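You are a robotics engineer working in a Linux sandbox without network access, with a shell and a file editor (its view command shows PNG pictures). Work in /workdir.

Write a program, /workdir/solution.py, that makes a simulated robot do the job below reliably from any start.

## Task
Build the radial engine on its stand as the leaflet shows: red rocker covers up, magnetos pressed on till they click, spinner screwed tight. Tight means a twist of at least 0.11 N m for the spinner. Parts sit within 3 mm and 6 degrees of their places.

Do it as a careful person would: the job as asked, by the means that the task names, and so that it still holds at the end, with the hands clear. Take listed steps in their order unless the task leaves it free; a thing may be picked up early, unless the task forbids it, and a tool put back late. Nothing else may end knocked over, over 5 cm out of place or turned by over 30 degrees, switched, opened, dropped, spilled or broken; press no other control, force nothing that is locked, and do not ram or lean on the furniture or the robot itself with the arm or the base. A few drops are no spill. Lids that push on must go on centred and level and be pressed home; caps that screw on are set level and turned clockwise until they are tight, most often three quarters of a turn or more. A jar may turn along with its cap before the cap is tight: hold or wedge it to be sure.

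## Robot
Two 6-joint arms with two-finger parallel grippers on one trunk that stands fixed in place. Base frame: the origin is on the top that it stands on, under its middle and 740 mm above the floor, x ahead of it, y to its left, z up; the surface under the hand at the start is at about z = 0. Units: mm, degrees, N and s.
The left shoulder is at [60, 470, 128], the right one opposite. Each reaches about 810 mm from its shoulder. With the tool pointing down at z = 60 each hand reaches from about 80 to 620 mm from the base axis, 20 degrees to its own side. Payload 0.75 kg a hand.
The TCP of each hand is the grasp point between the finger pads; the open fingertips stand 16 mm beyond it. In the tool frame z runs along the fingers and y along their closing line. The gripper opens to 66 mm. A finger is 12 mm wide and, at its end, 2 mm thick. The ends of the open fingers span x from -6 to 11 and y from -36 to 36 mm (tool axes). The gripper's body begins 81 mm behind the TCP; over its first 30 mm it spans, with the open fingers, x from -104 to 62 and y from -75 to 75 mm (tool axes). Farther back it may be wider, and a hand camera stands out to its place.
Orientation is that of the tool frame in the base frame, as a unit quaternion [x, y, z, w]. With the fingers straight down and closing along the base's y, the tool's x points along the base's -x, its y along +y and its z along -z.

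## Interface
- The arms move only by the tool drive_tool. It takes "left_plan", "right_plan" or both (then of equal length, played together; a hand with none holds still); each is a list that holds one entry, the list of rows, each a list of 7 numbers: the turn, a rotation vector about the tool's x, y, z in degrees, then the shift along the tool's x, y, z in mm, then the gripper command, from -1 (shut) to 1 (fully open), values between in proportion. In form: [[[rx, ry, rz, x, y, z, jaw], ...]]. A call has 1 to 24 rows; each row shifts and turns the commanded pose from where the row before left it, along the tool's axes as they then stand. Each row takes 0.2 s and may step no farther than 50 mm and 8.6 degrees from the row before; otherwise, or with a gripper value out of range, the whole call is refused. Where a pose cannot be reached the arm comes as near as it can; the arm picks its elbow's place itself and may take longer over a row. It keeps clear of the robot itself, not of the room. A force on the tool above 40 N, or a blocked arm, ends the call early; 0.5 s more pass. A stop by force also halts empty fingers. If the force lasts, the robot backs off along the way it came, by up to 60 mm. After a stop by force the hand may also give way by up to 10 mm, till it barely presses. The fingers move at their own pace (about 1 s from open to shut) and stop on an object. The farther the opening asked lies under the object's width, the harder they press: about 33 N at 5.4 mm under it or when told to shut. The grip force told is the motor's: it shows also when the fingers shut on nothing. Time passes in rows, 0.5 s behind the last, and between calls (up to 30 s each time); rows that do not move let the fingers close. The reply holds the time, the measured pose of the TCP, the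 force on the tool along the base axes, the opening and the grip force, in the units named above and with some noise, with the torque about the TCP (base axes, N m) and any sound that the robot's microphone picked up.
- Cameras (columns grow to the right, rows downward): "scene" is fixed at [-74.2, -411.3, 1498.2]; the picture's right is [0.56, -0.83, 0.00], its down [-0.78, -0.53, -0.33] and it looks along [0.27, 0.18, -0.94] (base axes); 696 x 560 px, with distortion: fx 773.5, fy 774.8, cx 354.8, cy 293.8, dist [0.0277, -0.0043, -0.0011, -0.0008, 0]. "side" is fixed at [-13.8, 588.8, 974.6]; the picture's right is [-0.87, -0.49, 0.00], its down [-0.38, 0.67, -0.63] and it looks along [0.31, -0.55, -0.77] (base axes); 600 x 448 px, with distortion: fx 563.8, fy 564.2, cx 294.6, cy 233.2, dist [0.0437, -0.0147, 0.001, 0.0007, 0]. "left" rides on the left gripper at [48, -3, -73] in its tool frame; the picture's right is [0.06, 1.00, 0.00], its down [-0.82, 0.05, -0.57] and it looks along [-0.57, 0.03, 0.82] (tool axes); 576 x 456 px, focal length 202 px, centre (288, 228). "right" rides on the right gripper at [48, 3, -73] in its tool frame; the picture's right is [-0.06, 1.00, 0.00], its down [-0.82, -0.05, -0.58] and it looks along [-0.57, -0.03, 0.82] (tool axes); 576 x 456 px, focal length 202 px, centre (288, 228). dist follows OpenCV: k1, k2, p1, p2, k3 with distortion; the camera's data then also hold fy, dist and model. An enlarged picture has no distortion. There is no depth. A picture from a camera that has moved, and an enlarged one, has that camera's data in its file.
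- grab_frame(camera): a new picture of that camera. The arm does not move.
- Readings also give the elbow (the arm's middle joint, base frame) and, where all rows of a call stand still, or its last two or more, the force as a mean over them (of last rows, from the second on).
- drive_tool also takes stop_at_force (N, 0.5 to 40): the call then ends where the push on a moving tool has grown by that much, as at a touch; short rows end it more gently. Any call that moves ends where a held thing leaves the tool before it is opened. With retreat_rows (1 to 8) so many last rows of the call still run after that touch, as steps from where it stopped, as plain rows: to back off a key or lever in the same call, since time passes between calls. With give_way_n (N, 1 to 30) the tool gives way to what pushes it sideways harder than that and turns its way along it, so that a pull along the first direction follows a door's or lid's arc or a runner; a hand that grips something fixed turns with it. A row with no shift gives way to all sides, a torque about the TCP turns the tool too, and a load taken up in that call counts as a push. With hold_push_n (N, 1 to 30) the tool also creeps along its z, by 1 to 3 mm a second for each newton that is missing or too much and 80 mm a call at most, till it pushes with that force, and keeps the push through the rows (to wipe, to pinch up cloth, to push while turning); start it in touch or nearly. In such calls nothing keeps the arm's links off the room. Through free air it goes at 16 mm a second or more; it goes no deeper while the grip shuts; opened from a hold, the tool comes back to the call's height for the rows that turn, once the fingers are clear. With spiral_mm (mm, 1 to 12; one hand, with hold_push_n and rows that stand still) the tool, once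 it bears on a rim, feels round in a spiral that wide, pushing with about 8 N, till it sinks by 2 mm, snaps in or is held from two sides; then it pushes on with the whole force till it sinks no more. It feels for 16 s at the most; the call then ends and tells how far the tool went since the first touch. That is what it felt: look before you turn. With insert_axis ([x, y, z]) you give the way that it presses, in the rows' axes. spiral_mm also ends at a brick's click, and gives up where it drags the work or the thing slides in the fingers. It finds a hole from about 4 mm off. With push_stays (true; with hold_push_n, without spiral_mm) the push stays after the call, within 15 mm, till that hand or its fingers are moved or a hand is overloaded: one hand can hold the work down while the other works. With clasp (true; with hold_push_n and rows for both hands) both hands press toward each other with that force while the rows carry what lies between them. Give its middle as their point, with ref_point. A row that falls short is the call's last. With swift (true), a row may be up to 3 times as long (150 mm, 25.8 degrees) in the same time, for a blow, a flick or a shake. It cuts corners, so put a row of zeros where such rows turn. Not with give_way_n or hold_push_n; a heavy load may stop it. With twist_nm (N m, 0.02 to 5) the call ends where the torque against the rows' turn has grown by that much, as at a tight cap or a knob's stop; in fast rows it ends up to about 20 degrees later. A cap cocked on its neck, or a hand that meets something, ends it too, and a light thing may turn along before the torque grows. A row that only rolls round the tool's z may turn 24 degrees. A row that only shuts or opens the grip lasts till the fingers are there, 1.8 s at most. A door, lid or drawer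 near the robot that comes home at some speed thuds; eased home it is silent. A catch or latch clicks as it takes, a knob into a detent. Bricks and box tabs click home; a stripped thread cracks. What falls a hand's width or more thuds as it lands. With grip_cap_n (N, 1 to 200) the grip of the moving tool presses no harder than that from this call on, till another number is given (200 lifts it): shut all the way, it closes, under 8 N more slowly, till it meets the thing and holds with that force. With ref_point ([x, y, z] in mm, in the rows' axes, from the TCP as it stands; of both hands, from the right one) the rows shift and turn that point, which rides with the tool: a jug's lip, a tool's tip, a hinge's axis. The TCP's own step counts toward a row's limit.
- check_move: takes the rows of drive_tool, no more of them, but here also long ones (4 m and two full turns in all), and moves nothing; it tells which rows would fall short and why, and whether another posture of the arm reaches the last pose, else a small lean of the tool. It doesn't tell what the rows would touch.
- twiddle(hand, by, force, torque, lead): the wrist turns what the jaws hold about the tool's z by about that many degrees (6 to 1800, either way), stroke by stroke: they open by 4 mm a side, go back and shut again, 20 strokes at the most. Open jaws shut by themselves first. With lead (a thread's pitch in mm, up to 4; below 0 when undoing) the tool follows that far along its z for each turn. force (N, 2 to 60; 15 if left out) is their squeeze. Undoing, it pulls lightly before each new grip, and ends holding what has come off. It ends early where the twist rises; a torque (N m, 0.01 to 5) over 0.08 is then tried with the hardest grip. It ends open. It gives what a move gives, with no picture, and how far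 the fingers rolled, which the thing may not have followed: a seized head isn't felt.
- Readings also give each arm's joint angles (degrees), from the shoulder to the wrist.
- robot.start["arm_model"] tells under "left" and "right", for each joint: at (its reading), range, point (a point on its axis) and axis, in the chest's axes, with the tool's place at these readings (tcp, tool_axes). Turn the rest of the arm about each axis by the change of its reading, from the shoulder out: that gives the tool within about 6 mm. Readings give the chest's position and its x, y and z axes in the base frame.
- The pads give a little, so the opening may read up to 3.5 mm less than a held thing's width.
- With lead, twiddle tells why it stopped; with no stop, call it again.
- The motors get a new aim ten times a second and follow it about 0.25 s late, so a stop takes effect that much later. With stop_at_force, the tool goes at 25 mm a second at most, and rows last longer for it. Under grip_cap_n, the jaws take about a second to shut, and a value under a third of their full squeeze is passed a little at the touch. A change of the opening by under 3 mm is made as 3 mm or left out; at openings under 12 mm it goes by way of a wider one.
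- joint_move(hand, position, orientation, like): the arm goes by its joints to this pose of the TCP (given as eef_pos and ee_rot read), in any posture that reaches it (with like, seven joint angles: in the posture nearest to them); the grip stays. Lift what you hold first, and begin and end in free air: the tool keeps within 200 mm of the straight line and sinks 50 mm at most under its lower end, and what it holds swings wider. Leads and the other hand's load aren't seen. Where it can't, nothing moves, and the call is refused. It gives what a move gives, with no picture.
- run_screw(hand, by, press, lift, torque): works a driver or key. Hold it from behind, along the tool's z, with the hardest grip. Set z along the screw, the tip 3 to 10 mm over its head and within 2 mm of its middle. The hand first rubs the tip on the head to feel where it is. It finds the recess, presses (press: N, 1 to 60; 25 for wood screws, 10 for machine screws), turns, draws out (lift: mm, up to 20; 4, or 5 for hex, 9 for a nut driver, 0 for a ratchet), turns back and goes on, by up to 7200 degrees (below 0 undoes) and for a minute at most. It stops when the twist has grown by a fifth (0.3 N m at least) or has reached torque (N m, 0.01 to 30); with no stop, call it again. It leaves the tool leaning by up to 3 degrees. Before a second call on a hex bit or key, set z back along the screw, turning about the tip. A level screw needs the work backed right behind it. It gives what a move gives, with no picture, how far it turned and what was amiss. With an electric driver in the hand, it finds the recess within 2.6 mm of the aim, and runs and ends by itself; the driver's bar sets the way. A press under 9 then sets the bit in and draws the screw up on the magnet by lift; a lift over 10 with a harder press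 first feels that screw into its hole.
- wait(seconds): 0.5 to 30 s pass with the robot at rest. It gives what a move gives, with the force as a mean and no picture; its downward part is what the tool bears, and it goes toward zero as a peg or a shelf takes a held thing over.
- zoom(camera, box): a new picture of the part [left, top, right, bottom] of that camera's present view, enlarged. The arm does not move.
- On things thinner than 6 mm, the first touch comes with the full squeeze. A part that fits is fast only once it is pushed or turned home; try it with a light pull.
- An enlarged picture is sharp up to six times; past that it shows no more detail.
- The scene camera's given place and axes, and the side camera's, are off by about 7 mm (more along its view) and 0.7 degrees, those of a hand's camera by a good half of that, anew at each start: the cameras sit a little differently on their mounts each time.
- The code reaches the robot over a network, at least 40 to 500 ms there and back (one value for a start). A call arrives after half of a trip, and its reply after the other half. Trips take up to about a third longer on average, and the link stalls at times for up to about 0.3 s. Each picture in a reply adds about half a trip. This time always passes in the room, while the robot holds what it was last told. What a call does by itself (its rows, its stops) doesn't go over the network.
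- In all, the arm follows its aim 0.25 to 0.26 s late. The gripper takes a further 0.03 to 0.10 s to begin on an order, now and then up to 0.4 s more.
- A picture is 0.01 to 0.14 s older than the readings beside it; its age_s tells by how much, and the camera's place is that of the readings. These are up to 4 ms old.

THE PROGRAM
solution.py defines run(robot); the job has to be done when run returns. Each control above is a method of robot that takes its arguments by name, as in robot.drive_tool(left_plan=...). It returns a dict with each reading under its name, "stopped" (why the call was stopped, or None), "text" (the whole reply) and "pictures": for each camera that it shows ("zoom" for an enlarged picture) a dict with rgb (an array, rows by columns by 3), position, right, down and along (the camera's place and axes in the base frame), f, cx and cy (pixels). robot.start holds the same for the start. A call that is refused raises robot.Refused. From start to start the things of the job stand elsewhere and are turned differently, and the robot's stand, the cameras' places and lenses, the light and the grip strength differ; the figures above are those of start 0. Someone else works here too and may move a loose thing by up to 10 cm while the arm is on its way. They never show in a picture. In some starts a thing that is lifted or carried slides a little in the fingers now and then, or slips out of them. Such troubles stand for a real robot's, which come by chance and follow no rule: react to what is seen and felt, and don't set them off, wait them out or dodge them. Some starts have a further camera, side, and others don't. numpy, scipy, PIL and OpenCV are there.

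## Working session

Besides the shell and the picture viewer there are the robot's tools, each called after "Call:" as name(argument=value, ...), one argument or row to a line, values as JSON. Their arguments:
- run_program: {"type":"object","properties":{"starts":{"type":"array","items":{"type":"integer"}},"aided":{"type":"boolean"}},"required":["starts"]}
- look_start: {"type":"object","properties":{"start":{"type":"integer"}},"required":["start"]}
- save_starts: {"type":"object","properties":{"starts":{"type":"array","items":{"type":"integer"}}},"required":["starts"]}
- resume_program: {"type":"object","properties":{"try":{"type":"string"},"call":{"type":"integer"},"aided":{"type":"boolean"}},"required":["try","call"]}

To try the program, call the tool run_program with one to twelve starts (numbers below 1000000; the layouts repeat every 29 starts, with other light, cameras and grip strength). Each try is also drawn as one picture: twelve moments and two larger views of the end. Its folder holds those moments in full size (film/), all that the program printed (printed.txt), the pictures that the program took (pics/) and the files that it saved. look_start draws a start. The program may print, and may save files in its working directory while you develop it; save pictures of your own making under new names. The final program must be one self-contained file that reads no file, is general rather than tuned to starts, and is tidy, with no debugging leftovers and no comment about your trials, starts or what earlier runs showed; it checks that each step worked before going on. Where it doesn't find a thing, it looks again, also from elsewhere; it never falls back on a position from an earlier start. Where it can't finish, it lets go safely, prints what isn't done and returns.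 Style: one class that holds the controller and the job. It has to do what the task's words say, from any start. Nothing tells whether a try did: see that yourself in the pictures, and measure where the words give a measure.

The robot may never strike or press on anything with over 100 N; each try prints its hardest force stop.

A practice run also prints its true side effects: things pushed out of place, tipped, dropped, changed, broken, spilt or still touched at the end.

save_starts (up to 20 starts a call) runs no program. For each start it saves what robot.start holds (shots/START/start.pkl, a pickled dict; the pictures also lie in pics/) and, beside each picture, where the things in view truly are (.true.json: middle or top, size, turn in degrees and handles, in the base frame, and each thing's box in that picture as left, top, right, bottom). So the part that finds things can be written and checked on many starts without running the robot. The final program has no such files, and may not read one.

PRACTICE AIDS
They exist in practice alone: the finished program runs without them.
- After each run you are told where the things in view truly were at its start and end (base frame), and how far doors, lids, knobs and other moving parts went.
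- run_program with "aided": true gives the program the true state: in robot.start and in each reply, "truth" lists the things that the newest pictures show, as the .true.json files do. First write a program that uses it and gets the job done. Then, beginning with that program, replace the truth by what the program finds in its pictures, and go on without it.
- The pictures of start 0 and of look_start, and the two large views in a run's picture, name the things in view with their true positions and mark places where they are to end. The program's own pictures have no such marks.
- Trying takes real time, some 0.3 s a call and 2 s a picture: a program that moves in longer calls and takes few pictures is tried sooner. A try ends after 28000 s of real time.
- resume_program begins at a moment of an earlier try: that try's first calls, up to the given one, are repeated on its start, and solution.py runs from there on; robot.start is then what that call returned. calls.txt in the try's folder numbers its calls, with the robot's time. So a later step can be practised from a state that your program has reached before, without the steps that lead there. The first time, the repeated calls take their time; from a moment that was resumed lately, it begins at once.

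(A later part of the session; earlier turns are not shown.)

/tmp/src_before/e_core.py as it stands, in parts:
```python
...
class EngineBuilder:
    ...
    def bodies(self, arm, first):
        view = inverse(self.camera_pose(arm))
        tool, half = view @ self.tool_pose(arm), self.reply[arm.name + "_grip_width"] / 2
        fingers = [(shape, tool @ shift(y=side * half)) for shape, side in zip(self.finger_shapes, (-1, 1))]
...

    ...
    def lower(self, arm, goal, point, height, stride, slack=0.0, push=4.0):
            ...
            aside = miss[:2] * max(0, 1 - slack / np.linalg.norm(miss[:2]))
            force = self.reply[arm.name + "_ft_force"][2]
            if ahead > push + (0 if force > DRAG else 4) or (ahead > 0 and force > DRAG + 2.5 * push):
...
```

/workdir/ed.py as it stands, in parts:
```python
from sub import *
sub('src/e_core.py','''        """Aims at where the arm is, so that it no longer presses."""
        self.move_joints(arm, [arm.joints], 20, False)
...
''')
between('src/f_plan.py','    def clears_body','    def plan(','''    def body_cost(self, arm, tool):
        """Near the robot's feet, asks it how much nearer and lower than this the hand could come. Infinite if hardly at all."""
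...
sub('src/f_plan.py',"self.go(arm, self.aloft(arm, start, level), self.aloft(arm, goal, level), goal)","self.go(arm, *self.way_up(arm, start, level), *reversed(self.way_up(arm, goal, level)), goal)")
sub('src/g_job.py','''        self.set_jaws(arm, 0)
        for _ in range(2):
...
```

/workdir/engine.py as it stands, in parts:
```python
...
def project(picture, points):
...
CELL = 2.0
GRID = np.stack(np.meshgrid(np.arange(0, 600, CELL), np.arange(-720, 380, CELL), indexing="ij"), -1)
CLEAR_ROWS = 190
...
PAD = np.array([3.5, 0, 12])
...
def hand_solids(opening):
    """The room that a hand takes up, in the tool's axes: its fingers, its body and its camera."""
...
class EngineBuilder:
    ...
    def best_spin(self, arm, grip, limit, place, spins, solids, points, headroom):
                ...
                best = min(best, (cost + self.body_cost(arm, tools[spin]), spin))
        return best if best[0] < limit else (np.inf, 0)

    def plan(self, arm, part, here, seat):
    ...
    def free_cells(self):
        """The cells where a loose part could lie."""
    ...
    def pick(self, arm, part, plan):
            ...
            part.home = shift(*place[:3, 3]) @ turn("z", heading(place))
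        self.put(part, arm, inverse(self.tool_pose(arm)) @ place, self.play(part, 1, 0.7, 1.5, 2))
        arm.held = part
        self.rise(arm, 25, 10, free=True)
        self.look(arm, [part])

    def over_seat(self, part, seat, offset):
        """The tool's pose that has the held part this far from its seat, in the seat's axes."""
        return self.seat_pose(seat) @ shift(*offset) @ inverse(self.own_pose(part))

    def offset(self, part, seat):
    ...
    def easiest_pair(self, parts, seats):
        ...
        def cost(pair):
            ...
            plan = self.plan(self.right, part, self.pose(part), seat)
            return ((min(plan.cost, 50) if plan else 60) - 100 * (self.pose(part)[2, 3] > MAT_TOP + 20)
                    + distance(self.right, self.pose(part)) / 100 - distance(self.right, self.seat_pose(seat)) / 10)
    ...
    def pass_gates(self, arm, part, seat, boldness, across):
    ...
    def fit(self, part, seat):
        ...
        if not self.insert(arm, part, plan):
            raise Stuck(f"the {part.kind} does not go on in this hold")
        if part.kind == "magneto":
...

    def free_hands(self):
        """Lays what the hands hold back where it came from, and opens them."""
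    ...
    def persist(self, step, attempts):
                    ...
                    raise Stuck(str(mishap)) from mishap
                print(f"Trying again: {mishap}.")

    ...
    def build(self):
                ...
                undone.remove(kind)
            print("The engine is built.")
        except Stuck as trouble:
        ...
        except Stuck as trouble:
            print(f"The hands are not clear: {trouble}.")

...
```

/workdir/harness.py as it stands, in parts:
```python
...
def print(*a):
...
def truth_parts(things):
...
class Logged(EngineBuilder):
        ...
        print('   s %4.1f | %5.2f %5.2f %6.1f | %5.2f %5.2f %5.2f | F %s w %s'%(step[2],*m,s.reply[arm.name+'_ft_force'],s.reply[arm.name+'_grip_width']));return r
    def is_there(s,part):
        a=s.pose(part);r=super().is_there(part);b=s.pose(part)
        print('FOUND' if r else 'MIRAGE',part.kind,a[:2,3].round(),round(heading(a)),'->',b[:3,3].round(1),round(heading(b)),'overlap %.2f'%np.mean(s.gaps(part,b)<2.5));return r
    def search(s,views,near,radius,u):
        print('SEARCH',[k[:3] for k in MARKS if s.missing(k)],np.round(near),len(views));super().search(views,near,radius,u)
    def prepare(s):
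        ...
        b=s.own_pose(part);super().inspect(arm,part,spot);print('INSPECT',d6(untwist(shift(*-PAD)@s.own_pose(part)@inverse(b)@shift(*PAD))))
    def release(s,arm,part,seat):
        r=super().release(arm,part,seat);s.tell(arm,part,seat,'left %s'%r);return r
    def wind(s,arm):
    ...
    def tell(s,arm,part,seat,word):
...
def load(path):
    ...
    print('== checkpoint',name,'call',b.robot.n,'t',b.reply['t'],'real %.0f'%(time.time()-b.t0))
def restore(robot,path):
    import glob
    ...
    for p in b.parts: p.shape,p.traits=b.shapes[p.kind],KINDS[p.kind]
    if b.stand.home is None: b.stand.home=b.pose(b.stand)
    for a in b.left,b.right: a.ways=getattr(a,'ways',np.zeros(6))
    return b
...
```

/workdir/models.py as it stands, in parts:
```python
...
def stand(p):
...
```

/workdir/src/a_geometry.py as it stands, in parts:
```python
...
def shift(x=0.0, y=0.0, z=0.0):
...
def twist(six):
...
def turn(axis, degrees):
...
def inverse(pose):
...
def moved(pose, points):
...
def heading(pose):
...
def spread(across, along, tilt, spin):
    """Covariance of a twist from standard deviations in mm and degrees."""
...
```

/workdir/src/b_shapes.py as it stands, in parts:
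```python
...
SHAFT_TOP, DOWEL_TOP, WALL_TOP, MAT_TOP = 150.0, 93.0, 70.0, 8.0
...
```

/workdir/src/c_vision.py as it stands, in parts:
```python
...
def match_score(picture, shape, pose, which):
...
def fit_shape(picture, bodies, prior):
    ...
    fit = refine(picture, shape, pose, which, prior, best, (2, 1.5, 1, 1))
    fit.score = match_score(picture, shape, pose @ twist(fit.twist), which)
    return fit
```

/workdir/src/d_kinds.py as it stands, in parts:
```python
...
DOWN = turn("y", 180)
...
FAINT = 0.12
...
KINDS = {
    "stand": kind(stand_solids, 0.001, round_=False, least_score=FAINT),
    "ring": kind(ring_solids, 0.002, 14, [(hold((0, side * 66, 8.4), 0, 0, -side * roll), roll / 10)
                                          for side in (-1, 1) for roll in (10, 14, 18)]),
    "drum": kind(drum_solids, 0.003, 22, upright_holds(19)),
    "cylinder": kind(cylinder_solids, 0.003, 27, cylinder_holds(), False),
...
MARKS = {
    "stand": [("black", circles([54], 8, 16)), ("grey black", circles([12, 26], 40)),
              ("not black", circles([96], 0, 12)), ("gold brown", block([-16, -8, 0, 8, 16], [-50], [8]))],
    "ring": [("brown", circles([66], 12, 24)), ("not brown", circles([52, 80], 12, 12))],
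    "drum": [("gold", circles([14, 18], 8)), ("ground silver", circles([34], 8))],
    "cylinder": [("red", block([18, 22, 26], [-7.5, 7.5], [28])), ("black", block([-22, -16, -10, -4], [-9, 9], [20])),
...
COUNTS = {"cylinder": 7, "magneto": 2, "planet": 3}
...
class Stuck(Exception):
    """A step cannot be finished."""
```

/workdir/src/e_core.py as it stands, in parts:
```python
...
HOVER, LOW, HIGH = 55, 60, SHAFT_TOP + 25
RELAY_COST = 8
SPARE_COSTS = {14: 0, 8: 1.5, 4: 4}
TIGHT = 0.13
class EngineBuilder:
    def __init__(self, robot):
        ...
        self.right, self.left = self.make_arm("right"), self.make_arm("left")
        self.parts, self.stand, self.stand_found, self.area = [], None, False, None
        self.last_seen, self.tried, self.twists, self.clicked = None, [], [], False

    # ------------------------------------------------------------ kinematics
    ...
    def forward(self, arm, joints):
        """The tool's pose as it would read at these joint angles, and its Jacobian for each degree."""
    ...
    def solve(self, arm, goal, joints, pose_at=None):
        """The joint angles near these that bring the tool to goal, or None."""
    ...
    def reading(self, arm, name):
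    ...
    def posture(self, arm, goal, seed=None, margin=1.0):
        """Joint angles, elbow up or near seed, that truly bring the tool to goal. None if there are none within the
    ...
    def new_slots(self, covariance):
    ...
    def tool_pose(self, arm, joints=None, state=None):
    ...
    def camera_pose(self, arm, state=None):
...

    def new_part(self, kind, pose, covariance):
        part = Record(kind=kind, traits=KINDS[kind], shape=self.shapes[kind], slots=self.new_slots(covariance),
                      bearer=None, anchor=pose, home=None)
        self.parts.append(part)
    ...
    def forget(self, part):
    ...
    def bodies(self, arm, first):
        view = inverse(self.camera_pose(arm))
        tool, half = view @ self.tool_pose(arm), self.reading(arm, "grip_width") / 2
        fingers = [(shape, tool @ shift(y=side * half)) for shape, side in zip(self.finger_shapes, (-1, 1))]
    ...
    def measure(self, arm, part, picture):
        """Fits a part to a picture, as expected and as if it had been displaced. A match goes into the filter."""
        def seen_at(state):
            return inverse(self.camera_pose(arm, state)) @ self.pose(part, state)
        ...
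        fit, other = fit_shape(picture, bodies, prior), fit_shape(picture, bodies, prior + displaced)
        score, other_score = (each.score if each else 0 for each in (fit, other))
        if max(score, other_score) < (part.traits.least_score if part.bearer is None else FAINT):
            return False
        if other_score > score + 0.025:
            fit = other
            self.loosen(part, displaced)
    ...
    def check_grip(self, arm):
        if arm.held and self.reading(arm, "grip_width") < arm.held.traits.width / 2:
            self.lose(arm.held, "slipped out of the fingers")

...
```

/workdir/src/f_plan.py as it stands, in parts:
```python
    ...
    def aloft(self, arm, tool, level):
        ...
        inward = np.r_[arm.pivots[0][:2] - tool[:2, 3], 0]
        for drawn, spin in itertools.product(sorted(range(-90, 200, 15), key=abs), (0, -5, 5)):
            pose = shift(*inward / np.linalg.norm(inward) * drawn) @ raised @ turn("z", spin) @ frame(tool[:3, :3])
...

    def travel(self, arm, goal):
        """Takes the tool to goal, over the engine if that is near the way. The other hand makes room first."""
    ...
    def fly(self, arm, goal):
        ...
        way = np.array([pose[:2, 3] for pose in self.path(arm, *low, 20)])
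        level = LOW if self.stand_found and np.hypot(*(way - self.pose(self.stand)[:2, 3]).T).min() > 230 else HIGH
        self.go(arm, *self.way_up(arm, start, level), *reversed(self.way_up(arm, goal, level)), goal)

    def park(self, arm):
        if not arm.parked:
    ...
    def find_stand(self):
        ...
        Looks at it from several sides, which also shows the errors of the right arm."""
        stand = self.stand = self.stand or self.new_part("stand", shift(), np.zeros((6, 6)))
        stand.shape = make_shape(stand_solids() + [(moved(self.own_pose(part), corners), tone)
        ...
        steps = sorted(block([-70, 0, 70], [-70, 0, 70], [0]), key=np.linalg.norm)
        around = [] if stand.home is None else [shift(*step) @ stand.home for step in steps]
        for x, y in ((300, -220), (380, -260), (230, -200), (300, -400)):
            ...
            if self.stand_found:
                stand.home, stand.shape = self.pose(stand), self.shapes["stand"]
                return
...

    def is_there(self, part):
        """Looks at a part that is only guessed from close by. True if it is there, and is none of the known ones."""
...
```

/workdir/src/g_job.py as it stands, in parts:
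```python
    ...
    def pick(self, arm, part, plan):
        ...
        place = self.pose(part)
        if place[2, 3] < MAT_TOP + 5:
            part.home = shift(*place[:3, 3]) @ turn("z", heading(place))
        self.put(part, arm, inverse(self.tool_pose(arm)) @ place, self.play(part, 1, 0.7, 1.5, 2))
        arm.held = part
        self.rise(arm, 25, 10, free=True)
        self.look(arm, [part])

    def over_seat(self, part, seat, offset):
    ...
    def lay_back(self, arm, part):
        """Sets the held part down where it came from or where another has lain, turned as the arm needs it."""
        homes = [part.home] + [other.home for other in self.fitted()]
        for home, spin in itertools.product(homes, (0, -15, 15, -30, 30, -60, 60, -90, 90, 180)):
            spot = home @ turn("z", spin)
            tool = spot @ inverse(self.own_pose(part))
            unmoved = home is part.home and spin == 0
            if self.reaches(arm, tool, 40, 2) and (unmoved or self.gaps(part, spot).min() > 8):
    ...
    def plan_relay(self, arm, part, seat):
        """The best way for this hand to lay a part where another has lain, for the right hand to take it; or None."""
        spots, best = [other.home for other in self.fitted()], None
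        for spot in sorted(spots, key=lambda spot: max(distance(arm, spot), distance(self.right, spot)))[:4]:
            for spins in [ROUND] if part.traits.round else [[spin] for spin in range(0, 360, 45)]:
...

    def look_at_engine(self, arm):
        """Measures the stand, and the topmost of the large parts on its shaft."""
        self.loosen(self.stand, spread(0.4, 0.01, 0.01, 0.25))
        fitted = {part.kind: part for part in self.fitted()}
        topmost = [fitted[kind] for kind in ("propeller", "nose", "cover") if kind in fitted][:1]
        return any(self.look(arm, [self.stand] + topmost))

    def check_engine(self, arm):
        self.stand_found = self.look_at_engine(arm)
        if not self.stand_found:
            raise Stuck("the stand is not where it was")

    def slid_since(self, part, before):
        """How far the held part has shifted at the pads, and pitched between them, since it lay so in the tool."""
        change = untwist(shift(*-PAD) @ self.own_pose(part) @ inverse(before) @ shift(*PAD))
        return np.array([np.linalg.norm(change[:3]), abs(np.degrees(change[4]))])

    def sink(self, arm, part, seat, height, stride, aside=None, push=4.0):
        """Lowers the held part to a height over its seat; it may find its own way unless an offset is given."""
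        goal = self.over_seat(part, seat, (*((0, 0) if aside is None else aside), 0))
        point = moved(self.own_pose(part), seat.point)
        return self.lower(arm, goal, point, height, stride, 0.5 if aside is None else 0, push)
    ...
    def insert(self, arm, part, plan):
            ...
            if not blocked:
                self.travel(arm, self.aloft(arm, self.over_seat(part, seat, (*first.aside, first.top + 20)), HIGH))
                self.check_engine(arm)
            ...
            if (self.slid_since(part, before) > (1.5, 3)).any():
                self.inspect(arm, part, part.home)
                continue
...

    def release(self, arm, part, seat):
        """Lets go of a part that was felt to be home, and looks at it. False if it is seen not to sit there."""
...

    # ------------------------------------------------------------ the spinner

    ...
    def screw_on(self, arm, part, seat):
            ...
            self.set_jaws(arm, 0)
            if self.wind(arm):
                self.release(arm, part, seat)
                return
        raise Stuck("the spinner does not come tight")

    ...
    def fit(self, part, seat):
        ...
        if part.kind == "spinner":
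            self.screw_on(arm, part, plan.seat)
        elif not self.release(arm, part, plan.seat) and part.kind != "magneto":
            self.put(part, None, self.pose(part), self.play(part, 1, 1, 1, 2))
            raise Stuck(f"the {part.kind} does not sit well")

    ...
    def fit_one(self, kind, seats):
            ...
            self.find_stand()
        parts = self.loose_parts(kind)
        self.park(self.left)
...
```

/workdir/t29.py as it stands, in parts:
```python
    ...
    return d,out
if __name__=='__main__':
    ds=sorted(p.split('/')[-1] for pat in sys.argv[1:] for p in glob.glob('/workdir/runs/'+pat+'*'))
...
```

View /workdir/v/a.png

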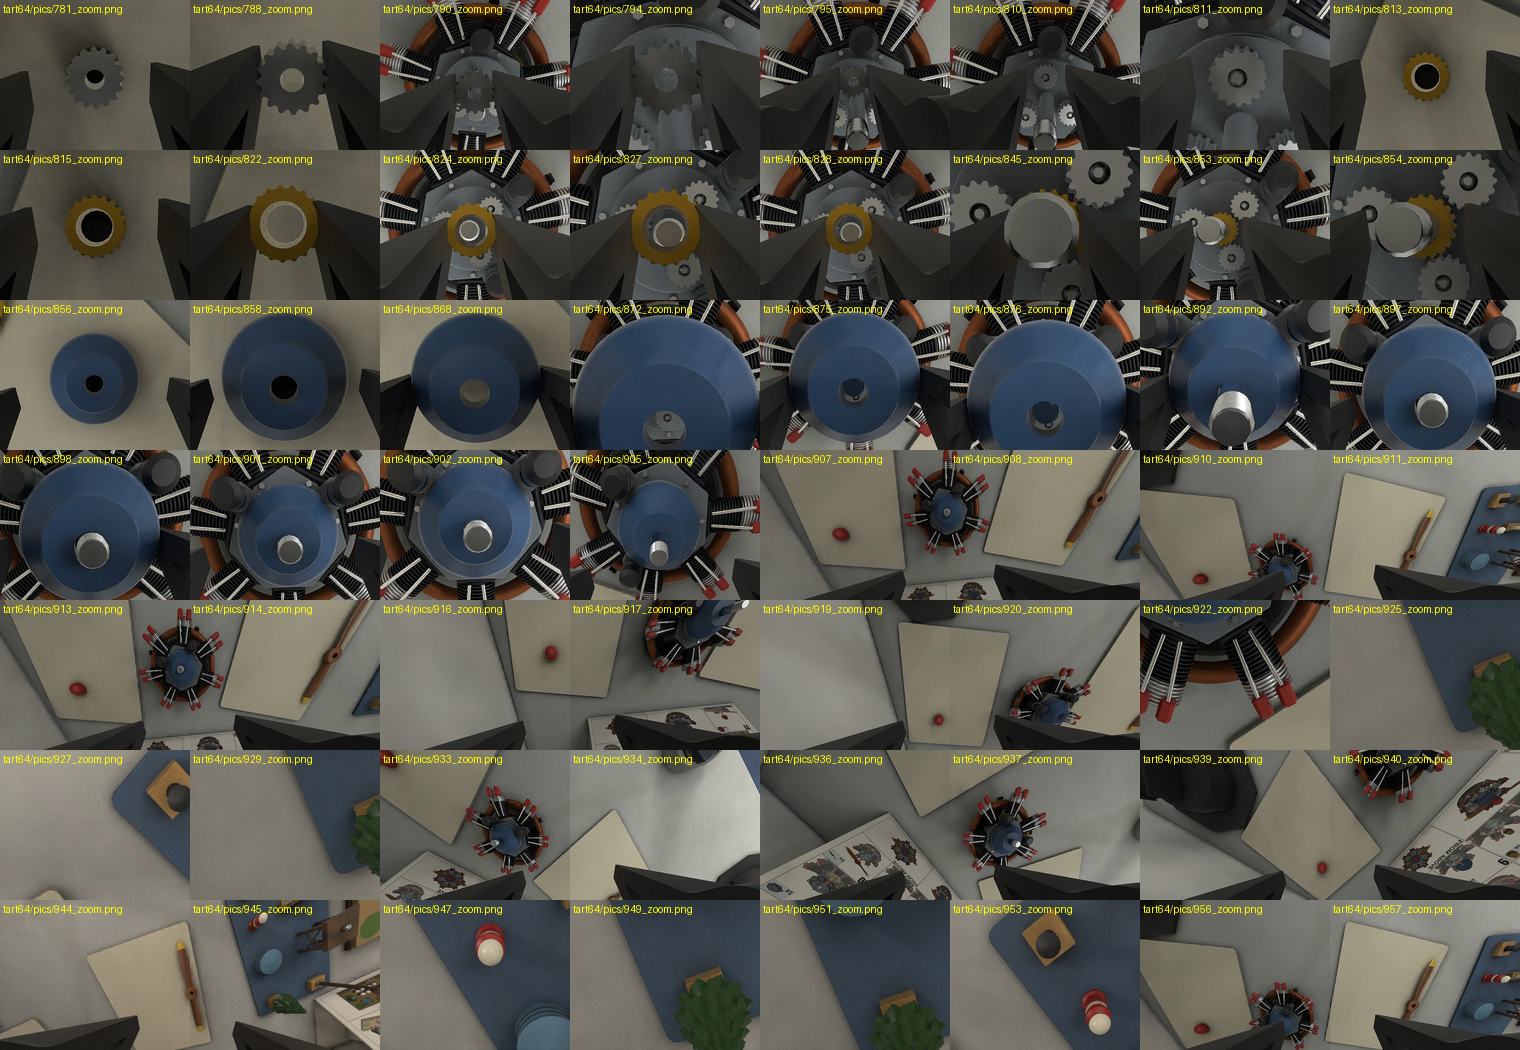

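```bash
cd /workdir && cat > /tmp/e1.py <<'EOF'
import sys; sys.path.insert(0,'/workdir')
from sub import sub,between
B,V,W,K,C,P,J=['src/'+n for n in ('b_shapes.py','c_vision.py','c_w_finder.py','d_kinds.py','e_core.py','f_plan.py','g_job.py')]
# fits know how many edge points they rest on
sub(V,'''    fit.score = match_score(picture, shape, pose @ twist(fit.twist), which)
''','''    fit.score, fit.count = match_score(picture, shape, pose @ twist(fit.twist), which), len(which)
''')
sub(C,'''        """Fits a part to a picture, as expected and as if it had been displaced. A match goes into the filter."""''',
'''        """Fits a part to a picture, as expected and as if it had been displaced. A match goes into the filter.
        Tells whether it matched; None if it is hidden."""''')
sub(C,'''        score, other_score = (each.score if each else 0 for each in (fit, other))
        if max(score, other_score) < (part.traits.least_score if part.bearer is None else FAINT):
            return False
        if other_score > score + 0.025:
''','''        if not fit and not other:
            return None
        score, other_score = (each.score if each else 0 for each in (fit, other))
        if max(score, other_score) < (part.traits.least_score if part.bearer is None else FAINT):
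            return False
        if other and (not fit or other_score > score + max(0.025, 0.3 / np.sqrt(other.count))):
''')
sub(C,'''                      bearer=None, anchor=pose, home=None)''','''                      bearer=None, anchor=pose)''')
sub(C,'''    def new_part(self, kind, pose, covariance):
        part = Record(kind=kind, traits=KINDS[kind], shape=self.shapes[kind], slots=self.new_slots(covariance),
''','''    def new_part(self, kind, pose):
        part = Record(kind=kind, traits=KINDS[kind], shape=self.shapes[kind], slots=self.new_slots(np.zeros((6, 6))),
''')
sub(C,'''        self.parts, self.stand, self.stand_found, self.area = [], None, False, None
        self.last_seen, self.tried, self.twists, self.clicked = None, [], [], False
''','''        self.parts, self.stand, self.stand_found, self.stand_place, self.area = [], None, False, None, None
        self.spots, self.last_seen, self.tried, self.twists, self.clicked = [], None, [], [], False
''')
# travelling
sub(P,'range(-90, 200, 15)','range(-90, 320, 15)')
sub(P,'''    def travel(self, arm, goal):''','''    def way_across(self, arm, start, end, level):
        """Poses between these two that clear the level: on the joints' shortest way, a long part would dip under it."""
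        between = np.linspace(self.posture(arm, start), self.posture(arm, end), 7)[1:-1]
        poses = [self.tool_pose(arm, joints) for joints in between]
        dips = any(pose[2, 3] - self.hang(arm, pose) < level - 3 for pose in poses)
        return [self.aloft(arm, pose, level) for pose in poses] if dips else []

    def travel(self, arm, goal):''')
sub(P,'''        level = LOW if self.stand_found and np.hypot(*(way - self.pose(self.stand)[:2, 3]).T).min() > 230 else HIGH
        self.go(arm, *self.way_up(arm, start, level), *reversed(self.way_up(arm, goal, level)), goal)
''','''        level = LOW if self.stand_found and np.hypot(*(way - self.pose(self.stand)[:2, 3]).T).min() > 230 else HIGH
        up, down = self.way_up(arm, start, level), self.way_up(arm, goal, level)[::-1]
        self.go(arm, *up, *self.way_across(arm, up[-1], down[0], level), *down, goal)
''')
sub(P,'''self.new_part("stand", shift(), np.zeros((6, 6)))''','''self.new_part("stand", shift())''')
sub(P,'''        around = [] if stand.home is None else [shift(*step) @ stand.home for step in steps]''',
'''        around = [] if self.stand_place is None else [shift(*step) @ self.stand_place for step in steps]''')
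sub(P,'''                stand.home, stand.shape = self.pose(stand), self.shapes["stand"]''','''                self.stand_place, stand.shape = self.pose(stand), self.shapes["stand"]''')
between(P,'''    def is_there(self, part):''',None,'''    def shows(self, part, margin):
        """Looks down on a part with an open hand. True if it is about where it is thought to be."""
        place = self.pose(part)[:2, 3]
        for arm, short in itertools.product((self.right, self.left), (30, 80, 130, 180, -20)):
            x, y = place - arm.pivots[0][:2]
            above = shift(*place, SHAFT_TOP + 41) @ turn("z", np.degrees(np.arctan2(y, x))) @ shift(-short) @ DOWN
            if self.reaches(arm, above, 0):
                arm.opening = 66
                with contextlib.suppress(Stuck):
                    self.travel(arm, above)
                    return self.look(arm, [part], margin)[0]
        return False

    def missing(self, kind):
        return COUNTS.get(kind, 1) - sum(part.kind == kind for part in self.parts)

    def search(self, views, near, radius, unevenness):
        """Looks from these places for the parts whose place is not known. They may lie so much off the mats' level."""
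        maps = []
        for view in views if any(map(self.missing, MARKS)) else []:
            with contextlib.suppress(Stuck):
                maps.append(self.overview(*view))
        for kind in filter(self.missing, MARKS if maps else []):
            for pose in self.guesses(maps, kind, near, radius):
                part = self.new_part(kind, shift(z=MAT_TOP) @ pose)
                self.loosen(part, self.play(part, 5, unevenness, unevenness / 2, 8))
                if not self.shows(part, 18) or np.mean(self.gaps(part, self.pose(part)) < 2.5) > 0.15:
                    self.forget(part)
                if not self.missing(kind):
                    break

    def find_parts(self):
        """Searches all over the table for the parts that are missing, and if need be once more from other sides."""
        (x, y), right = self.pose(self.stand)[:2, 3], self.right
        straight = [(right, ahead, y + aside, 0) for ahead, aside in ((235, 120), (400, 60), (400, -240), (235, -240))]
        slanted = [(right, x - 60, y + 170, 40), (right, x + 90, y - 100, 60), (right, x - 40, y - 160, -50),
                   (self.left, x, y + 330, -30)]
        self.search(straight, (x, y), 520, 4 if self.area else 0.3)
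        self.search(slanted, (x, y), 650, 4)

    def find_again(self, kind, seats):
        """Seeks a lost part round where it was last, then on a seat there, then everywhere."""
        (x, y), self.last_seen = self.last_seen, None
        self.search([(self.right, x - 20, np.clip(y, -450, -100), 0)], (x, y), 160, 4)
        for seat in seats:
            if self.missing(kind) and np.linalg.norm(self.seat_pose(seat)[:2, 3] - (x, y)) < 25:
                part = self.new_part(kind, self.seat_pose(seat))
                self.loosen(part, self.play(part, 1, 5, 2, 3))
                if not self.shows(part, 12):
                    self.forget(part)
        self.find_parts()

    def loose_parts(self, kind, seats):
        """The parts of this kind that are still to be fitted."""
        def known():
            return [part for part in self.parts if part.kind == kind and part.bearer is None]

        if self.last_seen is not None:
            self.find_again(kind, seats)
        elif not known():
            self.find_parts()
        if not known():
            raise Stuck(f"no {kind} is to be found")
        return known()
''')
# taking
sub(J,'''        if place[2, 3] < MAT_TOP + 5:
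            part.home = shift(*place[:3, 3]) @ turn("z", heading(place))
''','''        if place[2, 3] < MAT_TOP + 5:
            others = [spot for spot in self.spots if np.linalg.norm(spot[:2, 3] - place[:2, 3]) > 10]
            self.spots = [shift(*place[:3, 3]) @ turn("z", heading(place))] + others
''')
sub(J,'''        self.rise(arm, 25, 10, free=True)
        self.look(arm, [part])
''','''        if place[2, 3] > MAT_TOP + 20:
            self.rise(arm, SHAFT_TOP + 15 - place[2, 3], 5)
            self.renew_aim(arm)
        else:
            self.rise(arm, 25, 10, free=True)
        self.look(arm, [part])
''')
sub(J,'''        homes = [part.home] + [other.home for other in self.fitted()]
        for home, spin in itertools.product(homes, (0, -15, 15, -30, 30, -60, 60, -90, 90, 180)):
''','''        for home, spin in itertools.product(self.spots, (0, -15, 15, -30, 30, -60, 60, -90, 90, 180)):
''')
sub(J,'''            unmoved = home is part.home and spin == 0''','''            unmoved = home is self.spots[0] and spin == 0''')
sub(J,'''        spots, best = [other.home for other in self.fitted()], None
''','''        spots, best = [spot for spot in self.spots if np.linalg.norm((spot - self.pose(part))[:2, 3]) > 10], None
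''')
sub(J,'''self.inspect(arm, part, part.home)''','''self.inspect(arm, part, self.spots[0])''')
between(J,'''    def look_at_engine(self, arm):''','''    def slid_since(''','''    def look_at_engine(self, arm):
        """Measures the stand, and the topmost of the large parts on its shaft. False if they should show, but don't."""
        self.loosen(self.stand, spread(0.4, 0.01, 0.01, 0.25))
        fitted = {part.kind: part for part in self.fitted()}
        topmost = [fitted[kind] for kind in ("propeller", "nose", "cover") if kind in fitted][:1]
        matches = self.look(arm, [self.stand] + topmost)
        return any(matches) or all(match is None for match in matches)

    def check_engine(self, arm):
        self.stand_found = self.look_at_engine(arm)
        if not self.stand_found:
            raise Stuck("the stand is not where it was")

    def lookout(self, arm, tool):
        """A pose turned like this one, from which the camera looks down on the engine past what the hand holds."""
        high = self.aloft(arm, tool, HIGH)
        eye, sight = moved(high, arm.mount[:3, 3]), high[:3, :3] @ [-0.1, 0, 1]
        seen = eye + sight * (WALL_TOP - eye[2]) / sight[2]
        return self.aloft(arm, shift(*self.pose(self.stand)[:2, 3] - seen[:2]) @ high, HIGH)

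''')
sub(J,'''self.travel(arm, self.aloft(arm, self.over_seat(part, seat, (*first.aside, first.top + 20)), HIGH))''',
'''self.travel(arm, self.lookout(arm, self.over_seat(part, seat, (0, 0, first.top + 20))))''')
between(J,'''    def release(self, arm, part, seat):''','''    # ------------------------------------------------------------ the spinner''','''    def take_as_seated(self, part, seat):
        self.put(part, self.stand, inverse(self.pose(self.stand)) @ self.seat_pose(seat), self.play(part, 0.5, 1, 1, 2))

    def release(self, arm, part, seat):
        """Lets go of a part that was felt to be home."""
        self.rest(arm)
        self.set_jaws(arm, part.traits.width + 7)
        self.take_as_seated(part, seat)
        self.rise(arm, 20, 8)
        self.renew_aim(arm)

    def sits_well(self, arm, part, seat):
        """Looks at a part that was let go, and while in doubt afresh from higher up and from aside."""
        seen = False
        for view in ("near", "higher", "aside"):
            if view == "higher":
                self.rise(arm, 20, 8)
                self.renew_aim(arm)
            self.look_at_engine(arm)
            self.take_as_seated(part, seat)
            if self.shows(part, 8) if view == "aside" else self.look(arm, [part])[0]:
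                if self.is_home(part, seat, 4 if seat.guided else 2.5):
                    return True
                seen = True
        return not seen

''')
sub(J,'''            if self.wind(arm):
                self.release(arm, part, seat)
                return
''','''            if self.wind(arm):
                return
''')
sub(J,'''            self.screw_on(arm, part, plan.seat)
        elif not self.release(arm, part, plan.seat) and part.kind != "magneto":
''','''            self.screw_on(arm, part, plan.seat)
        self.release(arm, part, plan.seat)
        if part.kind not in ("magneto", "spinner") and not self.sits_well(arm, part, plan.seat):
''')
sub(J,'parts = self.loose_parts(kind)','parts = self.loose_parts(kind, seats)')
EOF
python /tmp/e1.py && ./mk.sh && python -c "import engine" && awk 'length>120{print FILENAME":"FNR": "$0}' src/*.py; grep -n "home\b" src/*.py | grep -v is_home | cut -c1-150; ls shots | tr '\n' ' '; ls shots/0 shots/0/pics; python - <<'EOF'
import json,glob
f=glob.glob('/workdir/shots/0/pics/*scene.true.json')[0];d=json.load(open(f));print(type(d),str(d)[:900])
EOF
```

```text
src/g_job.py:65:        for home, spin in itertools.product(self.spots, (0, -15, 15, -30, 30, -60, 60, -90, 90, 180)):
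src/g_job.py:66:            spot = home @ turn("z", spin)
src/g_job.py:68:            unmoved = home is self.spots[0] and spin == 0
src/g_job.py:164:        """Takes a guided part down to its seat, feeling for the way where it is blocked. True once it is home."""
src/g_job.py:229:        """Lets go of a part that was felt to be home."""
0 1 10 11 12 13 14 15 16 17 18 19 2 20 21 22 23 24 25 26 27 28 3 4 5 6 7 8 9 shots/0:
pics
start.pkl

shots/0/pics:
000_left.json
000_left.png
000_left.true.json
000_right.json
000_right.png
000_right.true.json
000_scene.json
000_scene.png
000_scene.true.json
000_side.json
000_side.png
000_side.true.json
<class 'dict'> {'time_s': 0.0, 'things': [{'name': 'engine stand', 'centre': [332.0, -189.0, 75.0], 'size': [124.0, 124.0, 150.0], 'yaw': -109.0, 'tilt': 0, 'foot_top_z': [0.0, 150.0], 'box': [336, 295, 404, 365]}, {'name': 'exhaust ring', 'centre': [290.0, -427.0, 15.0], 'size': [146.0, 146.0, 14.0], 'yaw': -91.0, 'tilt': 0, 'foot_top_z': [8.0, 22.0], 'box': [450, 375, 502, 451]}, {'name': 'cam drum', 'centre': [290.0, -427.0, 20.0], 'size': [44.0, 44.0, 23.0], 'yaw': -91.0, 'tilt': 0, 'foot_top_z': [8.0, 31.0], 'box': [453, 401, 475, 425]}, {'name': 'engine cylinder', 'centre': [198.0, -39.0, 24.0], 'size': [59.0, 28.0, 31.0], 'yaw': -79.0, 'tilt': 0, 'foot_top_z': [8.0, 39.0], 'box': [259, 329, 291, 350]}, {'name': 'engine cylinder', 'centre': [180.0, 53.0, 24.0], 'size': [59.0, 28.0, 31.0], 'yaw': -79.0, 'tilt': 0, 'foot_top_z': [8.0, 39.0], 'box': [217, 310, 248, 333]}, {'name': 'engine cylinder',
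```

```bash
cd /workdir && cat > /tmp/e2.py <<'EOF'
import sys; sys.path.insert(0,'/workdir')
from sub import sub,between
J='src/g_job.py'
between(J,'''        if place[2, 3] < MAT_TOP + 5:
''','''        self.look(arm, [part])

    def over_seat''','''        self.put(part, arm, inverse(self.tool_pose(arm)) @ place, self.play(part, 1, 0.7, 1.5, 2))
        arm.held = part
        if place[2, 3] > ON_ENGINE:
            self.rise(arm, SHAFT_TOP + 15 - place[2, 3], 5)
            self.renew_aim(arm)
        else:
            self.spots = [shift(*place[:3, 3]) @ turn("z", heading(place))] + self.spots_away_from(place)
            self.rise(arm, 25, 10, free=True)
''')
sub(J,'''[spot for spot in self.spots if np.linalg.norm((spot - self.pose(part))[:2, 3]) > 10], None''','''self.spots_away_from(self.pose(part)), None''')
sub(J,'''    def over_seat(self, part, seat, offset):''','''    def spots_away_from(self, place):
        """Other places on the mats from which parts were taken, the latest first."""
        return [spot for spot in self.spots if np.linalg.norm((spot - place)[:2, 3]) > 10]

    def over_seat(self, part, seat, offset):''')
sub(J,'self.pose(part)[2, 3] > MAT_TOP + 20','self.pose(part)[2, 3] > ON_ENGINE')
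sub('src/e_core.py','''RELAY_COST = 8
''','''ON_ENGINE = MAT_TOP + 20
RELAY_COST = 8
''')
between(J,'''    def sits_well(self''','''    # ------------------------------------------------------------ the spinner''','''    def check_seat(self, arm, part, seat):
        """Looks at a part that was let go, and while in doubt afresh from higher up and from aside.
        One that is only ever seen off its seat counts as loose again."""
        astray = None
        for view in ("near", "higher", "aside"):
            if view == "higher":
                self.rise(arm, 20, 8)
                self.renew_aim(arm)
            self.look_at_engine(arm)
            self.take_as_seated(part, seat)
            if self.shows(part, 8) if view == "aside" else self.look(arm, [part])[0]:
                if self.is_home(part, seat, 4 if seat.guided else 2.5):
                    return
                astray = self.pose(part)
        if astray is not None:
            self.put(part, None, astray, self.play(part, 1, 2, 1, 2))
            raise Stuck(f"the {part.kind} does not sit well")

''')
between(J,'''        if part.kind not in ("magneto", "spinner") and''','''    def free_hands''','''        if part.kind not in ("magneto", "spinner"):
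            self.check_seat(arm, part, plan.seat)

''')
sub('harness.py','''    def is_there(s,part):
        a=s.pose(part);r=super().is_there(part);b=s.pose(part)''','''    def shows(s,part,margin):
        a=s.pose(part);r=super().shows(part,margin);b=s.pose(part)''')
sub('harness.py','''    def release(s,arm,part,seat):
        r=super().release(arm,part,seat);s.tell(arm,part,seat,'left %s'%r);return r''','''    def check_seat(s,arm,part,seat):
        try: super().check_seat(arm,part,seat);s.tell(arm,part,seat,'left True')
        except Stuck: s.tell(arm,part,seat,'left False');raise''')
sub('harness.py','''        print('SEARCH',[k[:3] for k in MARKS if s.missing(k)],np.round(near),len(views));super()''','''        if any(map(s.missing,MARKS)): print('SEARCH',[k[:3] for k in MARKS if s.missing(k)],np.round(near),len(views))
        super()''')
sub('harness.py','''    if b.stand.home is None: b.stand.home=b.pose(b.stand)
''','''    old_fields(b)
''')
sub('harness.py','''def restore(''','''def old_fields(b):
    if b.stand_place is None: b.stand_place=b.pose(b.stand)
    if not b.spots: b.spots=[p.home for p in b.fitted()[::-1] if getattr(p,'home',None) is not None]
def restore(''')
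sub('offl.py','''    return b
def left''','''    old_fields(b);return b
def left''')
EOF
python /tmp/e2.py && ./mk.sh && cat > mock.py <<'EOF'
"""Kinematic mock of the world with injected faults, for the controller's logic and clearances."""
import sys,json,pickle,traceback,builtins
sys.path.insert(0,'/workdir')
import engine as E
from engine import *
from harness import truth_parts
E.print=lambda *a: LOG.append(' '.join(map(str,a)))
LOG=[]
def layout(n):
    seen={}
    for cam in('scene','side','left','right'):
        try: th=json.load(open(f'/workdir/shots/{n}/pics/000_{cam}.true.json'))['things']
        except FileNotFoundError: continue
        for k,T in truth_parts(th): seen[(k,*T[:2,3].round())]=(k,T)
    return list(seen.values())
REF=None
def world(n,rng):
    global REF
    get=lambda L,k:[T for kk,T in L if kk==k]
    if REF is None:
        for m in range(29):
            L=layout(m)
            if len(L)==20: REF=L;break
    L=layout(n)
    if not(get(L,'ring') and get(L,'nose') and get(L,'stand')): L=REF
    jit=lambda:shift(*rng.uniform(-8,8,2))
    all_=shift(*rng.uniform(-10,10,2))
    right=all_@jit()@get(L,'ring')[0]@inverse(get(REF,'ring')[0]);left=all_@jit()@get(L,'nose')[0]@inverse(get(REF,'nose')[0])
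    out=[('stand',all_@jit()@get(L,'stand')[0]@turn('z',rng.uniform(-8,8)))]
    for k,T in REF:
        if k!='stand': out.append((k,(left if k in('cylinder','nose','propeller') else right)@T))
    return [Record(kind=k,pose=T,hand=None,done=False) for k,T in out]
class Fake:
    class Refused(Exception): pass
    def __init__(s,start): s.start=start
    def check_move(s,**k): return {'text':'ok'}
class Mock(EngineBuilder):
    def __init__(s,seed,rate):
        s.rng=np.random.default_rng(seed);s.rate=rate;s.true=world(seed%29,s.rng);s.hits={};s.target=None;s.strokes=0;s.rows_n=0
        super().__init__(Fake(pickle.load(open(f'/workdir/shots/{seed%29}/start.pkl','rb'))));s.reply=dict(s.reply)
        s.cache={}
    def fault(s,name,p):
        hit=s.rng.random()<p*s.rate
        if hit: LOG.append('FAULT '+name)
        return hit
    def calibrate_camera(s,arm): pass
    def renew_aim(s,arm): pass
    def rest(s,arm): pass
    def press(s,arm,force,**o): s.clicked=True
    def wind(s,arm): s.strokes+=1;return s.strokes%3==0
    def where(s,t): return t.pose if t.hand is None else s.tool_pose(t.hand)@t.pose
    def carried(s,arm): return next((t for t in s.true if t.hand is arm),None)
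    def sweep(s,arm,poses):
        t=s.carried(arm);others=[o for o in s.true if o is not t]
        pts=np.vstack([moved(o.pose,s.shapes[o.kind].cloud) for o in others if o.hand is None]);own=np.concatenate([[o.kind]*len(s.shapes[o.kind].cloud) for o in others if o.hand is None])
        w=round(s.reading(arm,'grip_width') if t else arm.opening)
        if w not in s.cache: s.cache[w]=[(c,ConvexHull(c).equations) for c in hand_solids(w)]
        tree=None
        for T in poses:
            gap,what=9,''
            if T[2,3]<260:
                local=moved(inverse(T),pts)
                for c,f in s.cache[w]:
                    m=((local>c.min(0)-4)&(local<c.max(0)+4)).all(1)
                    if m.any():
                        g=(local[m]@f[:,:3].T+f[:,3]).max(1)
                        if g.min()<gap: gap,what=g.min(),'hand/'+own[m][g.argmin()]
            if t is not None:
                P=moved(T@t.pose,s.shapes[t.kind].cloud[::2])
                if P[:,2].min()<160:
                    tree=tree or KDTree(pts);d,i=tree.query(P,distance_upper_bound=9)
                    if d.min()-3<gap: gap,what=d.min()-3,t.kind+'/'+own[i[d.argmin()]]
                    if P[:,2].min()-8<gap: gap,what=P[:,2].min()-8,t.kind+'/mat'
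            if gap<2: 
                key=(what,sys._getframe(3).f_code.co_name,sys._getframe(5).f_code.co_name);s.hits[key]=round(min(s.hits.get(key,9),gap),1)
    def move_joints(s,arm,targets,pace,free):
        poses=[];j=arm.joints
        for q in targets: poses+=s.paced_path(arm,j,q,pace);j=q
        for r in s.rows(arm,poses):
            if np.linalg.norm(r[:3])>8.6 or np.linalg.norm(r[3:6])>50: LOG.append('ROW TOO LONG');raise s.robot.Refused('row')
        s.rows_n+=len(poses)
        if pace>=15: s.sweep(arm,poses)
        t=s.carried(arm)
        if t is not None and s.where(t)[2,3]<45 and pace==30 and np.linalg.norm(s.where(t)[:2,3]-s.true[0].pose[:2,3])>150 and s.fault('slip '+t.kind,0.04):
            s.drop(t,s.where(t),10);s.reply[arm.name+'_grip_width']=0;s.check_grip(arm)
        s.place(arm,j)
        if t is None: s.reply[arm.name+'_grip_width']=arm.opening
    def place(s,arm,j): arm.joints=arm.aim_joints=j;arm.aim=s.forward(arm,j)[0]
    def drop(s,t,T,far,turning=25):
        t.hand=None;t.pose=shift(*T[:2,3],8)@turn('z',heading(T))
        pts=np.vstack([moved(s.where(o),s.shapes[o.kind].cloud) for o in s.true if o is not t]);tree=KDTree(pts)
        for _ in range(200):
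            N=shift(*s.rng.uniform(-1,1,2)*far*.7)@t.pose@turn('z',s.rng.uniform(-turning,turning))
            if tree.query(moved(N,s.shapes[t.kind].cloud))[0].min()>10 and 130<N[0,3]<500 and np.linalg.norm(N[:2,3]-[60,-470])>190 and N[1,3]>-600: t.pose=N;return
    def lower(s,arm,goal,point,height,stride,slack=0.0,push=4.0):
        j=s.solve(arm,shift(z=max(height,0))@goal,arm.joints,s.tool_pose)
        if j is None or (j<arm.limits[:,0]).any() or (j>arm.limits[:,1]).any(): LOG.append('LOWER UNREACHABLE');return False
        s.place(arm,j);return True
    def steer(s,arm,step,point): return True
    def set_jaws(s,arm,opening):
        arm.opening,arm.held=float(np.clip(opening,0,66)),None;t=s.carried(arm);w=arm.opening
        if t is not None: t.pose,t.hand=s.where(t),None
        if opening==0:
            pad=moved(s.tool_pose(arm),PAD);near=lambda o:np.linalg.norm(moved(o.pose,s.shapes[o.kind].cloud)-pad,axis=1).min()
            t=min((o for o in s.true if o.kind==s.target),key=near)
            if near(t)<30: t.pose,t.hand,w=inverse(s.tool_pose(arm))@t.pose,arm,KINDS[t.kind].width
        s.reply[arm.name+'_grip_width']=w;s.reply[arm.name+'_ft_force']=[0,0,0]
    def pick(s,arm,part,plan):
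        s.target=part.kind;t=s.match(part,15)
        if t is not None and t.pose[2,3]<20 and s.fault('moved '+part.kind,0.08): s.drop(t,t.pose,100,0)
        super().pick(arm,part,plan)
    def slide_on(s,arm,part,seat):
        if s.fault('blocked '+part.kind,0.06):
            t=s.carried(arm);t.pose=shift(s.rng.uniform(-4,4),0,s.rng.uniform(-7,7))@t.pose;s.look(arm,[part]);return False
        s.pass_gates(arm,part,seat,1,0);return s.offset(part,seat)[2]<2
    ease_in=slide_on
    def check_seat(s,arm,part,seat):
        if s.fault('verdict '+part.kind,0.04):
            s.put(part,None,shift(z=s.rng.choice([0,30]))@s.pose(part),np.zeros((6,6)));raise Stuck('does not sit well')
        super().check_seat(arm,part,seat)
    def match(s,part,within):
        c=[(np.linalg.norm((s.where(t)-s.pose(part))[:3,3]),i) for i,t in enumerate(s.true) if t.kind==part.kind]
        return s.true[min(c)[1]] if min(c)[0]<within else None
    def look(s,arm,parts,margin=4.0):
        out=[]
        pts=moved(inverse(s.camera_pose(arm)),np.vstack([moved(s.pose(p),p.shape.points[::8]) for p in parts]));assert (pts[:,2]>20).any()
        for p in parts:
            t=s.match(p,60 if p.kind=='stand' else 15);out.append(t is not None)
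            if t is not None:
                T=s.where(t)
                if p.traits.round: T=T@turn('z',heading(inverse(T)@s.pose(p)))
                p.anchor=p.anchor@inverse(s.pose(p))@T
        return out
    def overview(s,arm,x,y,yaw):
        real=E.colour_maps;E.colour_maps=lambda pics,cam:cam
        s.robot.zoom=lambda **k:{'pictures':{'zoom':None}}
        try: return super().overview(arm,x,y,yaw)
        finally: E.colour_maps=real
    def guesses(s,maps,kind,near,radius):
        for t in s.true:
            if t.kind==kind and t.hand is None and t.pose[2,3]<20 and np.linalg.norm(t.pose[:2,3]-near)<radius*1.3:
                i,j=np.round((t.pose[:2,3]-GRID[0,0])/CELL).astype(int)
                uv=[project(dict(f=202,cx=288,cy=228),moved(inverse(c),t.pose[:3,3])) for c in maps]
                if any(10<u<566 and 8<v<CLEAR_ROWS-8 for u,v in uv) and (kind=='stand' or s.free_cells()[i,j]): yield shift(*t.pose[:2,3])@turn('z',heading(t.pose))
def one(args):
    seed,rate=args;LOG.clear();b=Mock(seed,rate)
    try: b.build()
    except Exception: LOG.append(traceback.format_exc()[-700:])
    off=[t.kind for t in b.true[1:] if b.where(t)[2,3]<30]
    ok='The engine is built.' in LOG and not off and not any('not clear' in l for l in LOG)
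    return seed,ok,off,b.rows_n,b.hits,list(LOG)
if __name__=='__main__':
    from multiprocessing import Pool
    a,z,rate=int(sys.argv[1]),int(sys.argv[2]),float(sys.argv[3])
    with Pool(2) as P:
        for seed,ok,off,n,hits,log in P.imap_unordered(one,[(k,rate) for k in range(a,z)]):
            short=[l.replace('Trying again: ','>') for l in log if l!='The engine is built.']
            odd=[l for l in short if not l.startswith('FAULT') and not any(w in l for w in('not where it was','slipped out','does not sit','does not go on'))]
            builtins.print(seed,'ok' if ok else 'FAILED',off,n,hits,'faults',sum(l.startswith('FAULT') for l in log),short if not ok else odd,flush=True)
EOF
time OMP_NUM_THREADS=1 timeout 560 python mock.py 0 4 1
```

```text
0 FAILED ['spinner', 'sun', 'nose', 'propeller'] 1389 {('cylinder/stand', 'fly', 'insert'): np.float64(1.6), ('planet/stand', 'fly', 'insert'): np.float64(0.6), ('planet/cover', 'fly', 'insert'): np.float64(-2.4), ('hand/cover', 'fly', 'insert'): np.float64(-3.5), ('sun/stand', 'fly', 'insert'): np.float64(-2.4), ('sun/planet', 'fly', 'insert'): np.float64(-2.2), ('hand/magneto', 'fly', 'insert'): np.float64(-11.8), ('hand/stand', 'fly', 'insert'): np.float64(-15.0), ('sun/mat', 'fly', 'insert'): np.float64(-24.5), ('hand/cylinder', 'fly', 'shows'): np.float64(-4.5), ('hand/cover', 'fly', 'shows'): np.float64(0.9)} faults 3 ['FAULT blocked ring', '>the ring does not go on in this hold.', 'FAULT blocked drum', 'FAULT moved cover', '>the cover is not where it was.', '>a way is out of reach.', '                    ~~~~~~~~~~^^^^^^^^^^^^^^^^^^^^^^^\n  File "/workdir/engine.py", line 56, in difference\n    return untwist(inverse(first) @ second) / np.repeat([length, radians], 3)\n           ~~~~~~~^^^^^^^^^^^^^^^^^^^^^^^^^\n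  File "/workdir/engine.py", line 37, in untwist\n    return np.r_[pose[:3, 3], Rotation.from_matrix(pose[:3, :3]).as_rotvec()]\n                              ~~~~~~~~~~~~~~~~~~~~^^^^^^^^^^^^^^\n  File "scipy/spatial/transform/_rotation.pyx", line 1143, in scipy.spatial.transform._rotation.Rotation.from_matrix\nValueError: Non-positive determinant (left-handed or null coordinate frame) in rotation matrix 0: [[ 2.11 -0.04 -0.  ]\n [-0.04  0.    0.  ]\n [ 0.94 -0.02 -0.  ]].\n']
1 FAILED ['spinner', 'nose', 'propeller'] 1708 {('cylinder/stand', 'fly', 'insert'): np.float64(1.6), ('planet/stand', 'fly', 'insert'): np.float64(-1.2), ('planet/cover', 'fly', 'insert'): np.float64(-1.8), ('sun/stand', 'fly', 'insert'): np.float64(-2.7), ('nose/stand', 'fly', 'insert'): np.float64(-2.3), ('nose/cover', 'fly', 'insert'): np.float64(-2.9), ('hand/stand', 'fly', 'insert'): np.float64(-59.4), ('hand/cylinder', 'fly', 'shows'): np.float64(-4.7), ('hand/cover', 'fly', 'shows'): np.float64(-0.3)} faults 4 ['FAULT moved ring', 'FAULT blocked cylinder', 'FAULT slip cylinder', '>the cylinder slipped out of the fingers.', 'FAULT moved planet', '>the planet is not where it was.', '>a way is out of reach.', ' self.tried)\n                         ~~~~~~~~~~^^^^^^^^^^^^^^^^^^^^^^^\n  File "/workdir/engine.py", line 56, in difference\n    return untwist(inverse(first) @ second) / np.repeat([length, radians], 3)\n           ~~~~~~~^^^^^^^^^^^^^^^^^^^^^^^^^\n  File "/workdir/engine.py", line 37, in untwist\n    return np.r_[pose[:3, 3], Rotation.from_matrix(pose[:3, :3]).as_rotvec()]\n                              ~~~~~~~~~~~~~~~~~~~~^^^^^^^^^^^^^^\n  File "scipy/spatial/transform/_rotation.pyx", line 1143, in scipy.spatial.transform._rotation.Rotation.from_matrix\nValueError: Non-positive determinant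 (left-handed or null coordinate frame) in rotation matrix 0: [[-0. -0.  0.]\n [-0. -0.  0.]\n [ 0.  0. -0.]].\n']
2 FAILED ['spinner', 'sun', 'nose', 'propeller'] 1929 {('cylinder/stand', 'fly', 'insert'): np.float64(1.6), ('planet/stand', 'fly', 'insert'): np.float64(-2.3)} faults 4 ['FAULT moved magneto', '>the magneto is not where it was.', 'FAULT blocked magneto', '>the magneto does not go on in this hold.', 'FAULT blocked planet', '>the planet does not go on in this hold.', 'FAULT slip planet', '>the planet slipped out of the fingers.', '>the planet does not sit well.', '>the planet is not where it was.', '>no planet is to be found.', '>no planet is to be found.', 'Giving up: no planet is to be found. Not done: planet, sun, nose, propeller, spinner.']
3 FAILED ['spinner', 'nose', 'propeller'] 1827 {('cylinder/stand', 'fly', 'insert'): np.float64(1.6), ('planet/stand', 'fly', 'insert'): np.float64(-2.4), ('sun/stand', 'fly', 'insert'): np.float64(-2.5), ('nose/stand', 'fly', 'insert'): np.float64(-1.4), ('nose/magneto', 'fly', 'insert'): np.float64(-2.8), ('hand/stand', 'fly', 'insert'): np.float64(-20.5), ('hand/magneto', 'fly', 'insert'): np.float64(-37.5), ('hand/cylinder', 'fly', 'shows'): np.float64(-4.0), ('hand/cover', 'fly', 'shows'): np.float64(0.2)} faults 3 ['FAULT verdict cylinder', '>does not sit well.', 'FAULT moved cylinder', '>the cylinder is not where it was.', 'FAULT moved sun', '>the sun is not where it was.', '>a way is out of reach.', ' self.tried)\n                         ~~~~~~~~~~^^^^^^^^^^^^^^^^^^^^^^^\n  File "/workdir/engine.py", line 56, in difference\n    return untwist(inverse(first) @ second) / np.repeat([length, radians], 3)\n           ~~~~~~~^^^^^^^^^^^^^^^^^^^^^^^^^\n  File "/workdir/engine.py", line 37, in untwist\n    return np.r_[pose[:3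, 3], Rotation.from_matrix(pose[:3, :3]).as_rotvec()]\n                              ~~~~~~~~~~~~~~~~~~~~^^^^^^^^^^^^^^\n  File "scipy/spatial/transform/_rotation.pyx", line 1143, in scipy.spatial.transform._rotation.Rotation.from_matrix\nValueError: Non-positive determinant (left-handed or null coordinate frame) in rotation matrix 0: [[ 0. -0. -0.]\n [-0.  0.  0.]\n [-0.  0.  0.]].\n']
real	1m35.463s
user	3m6.379s
sys	0m0.310s
```

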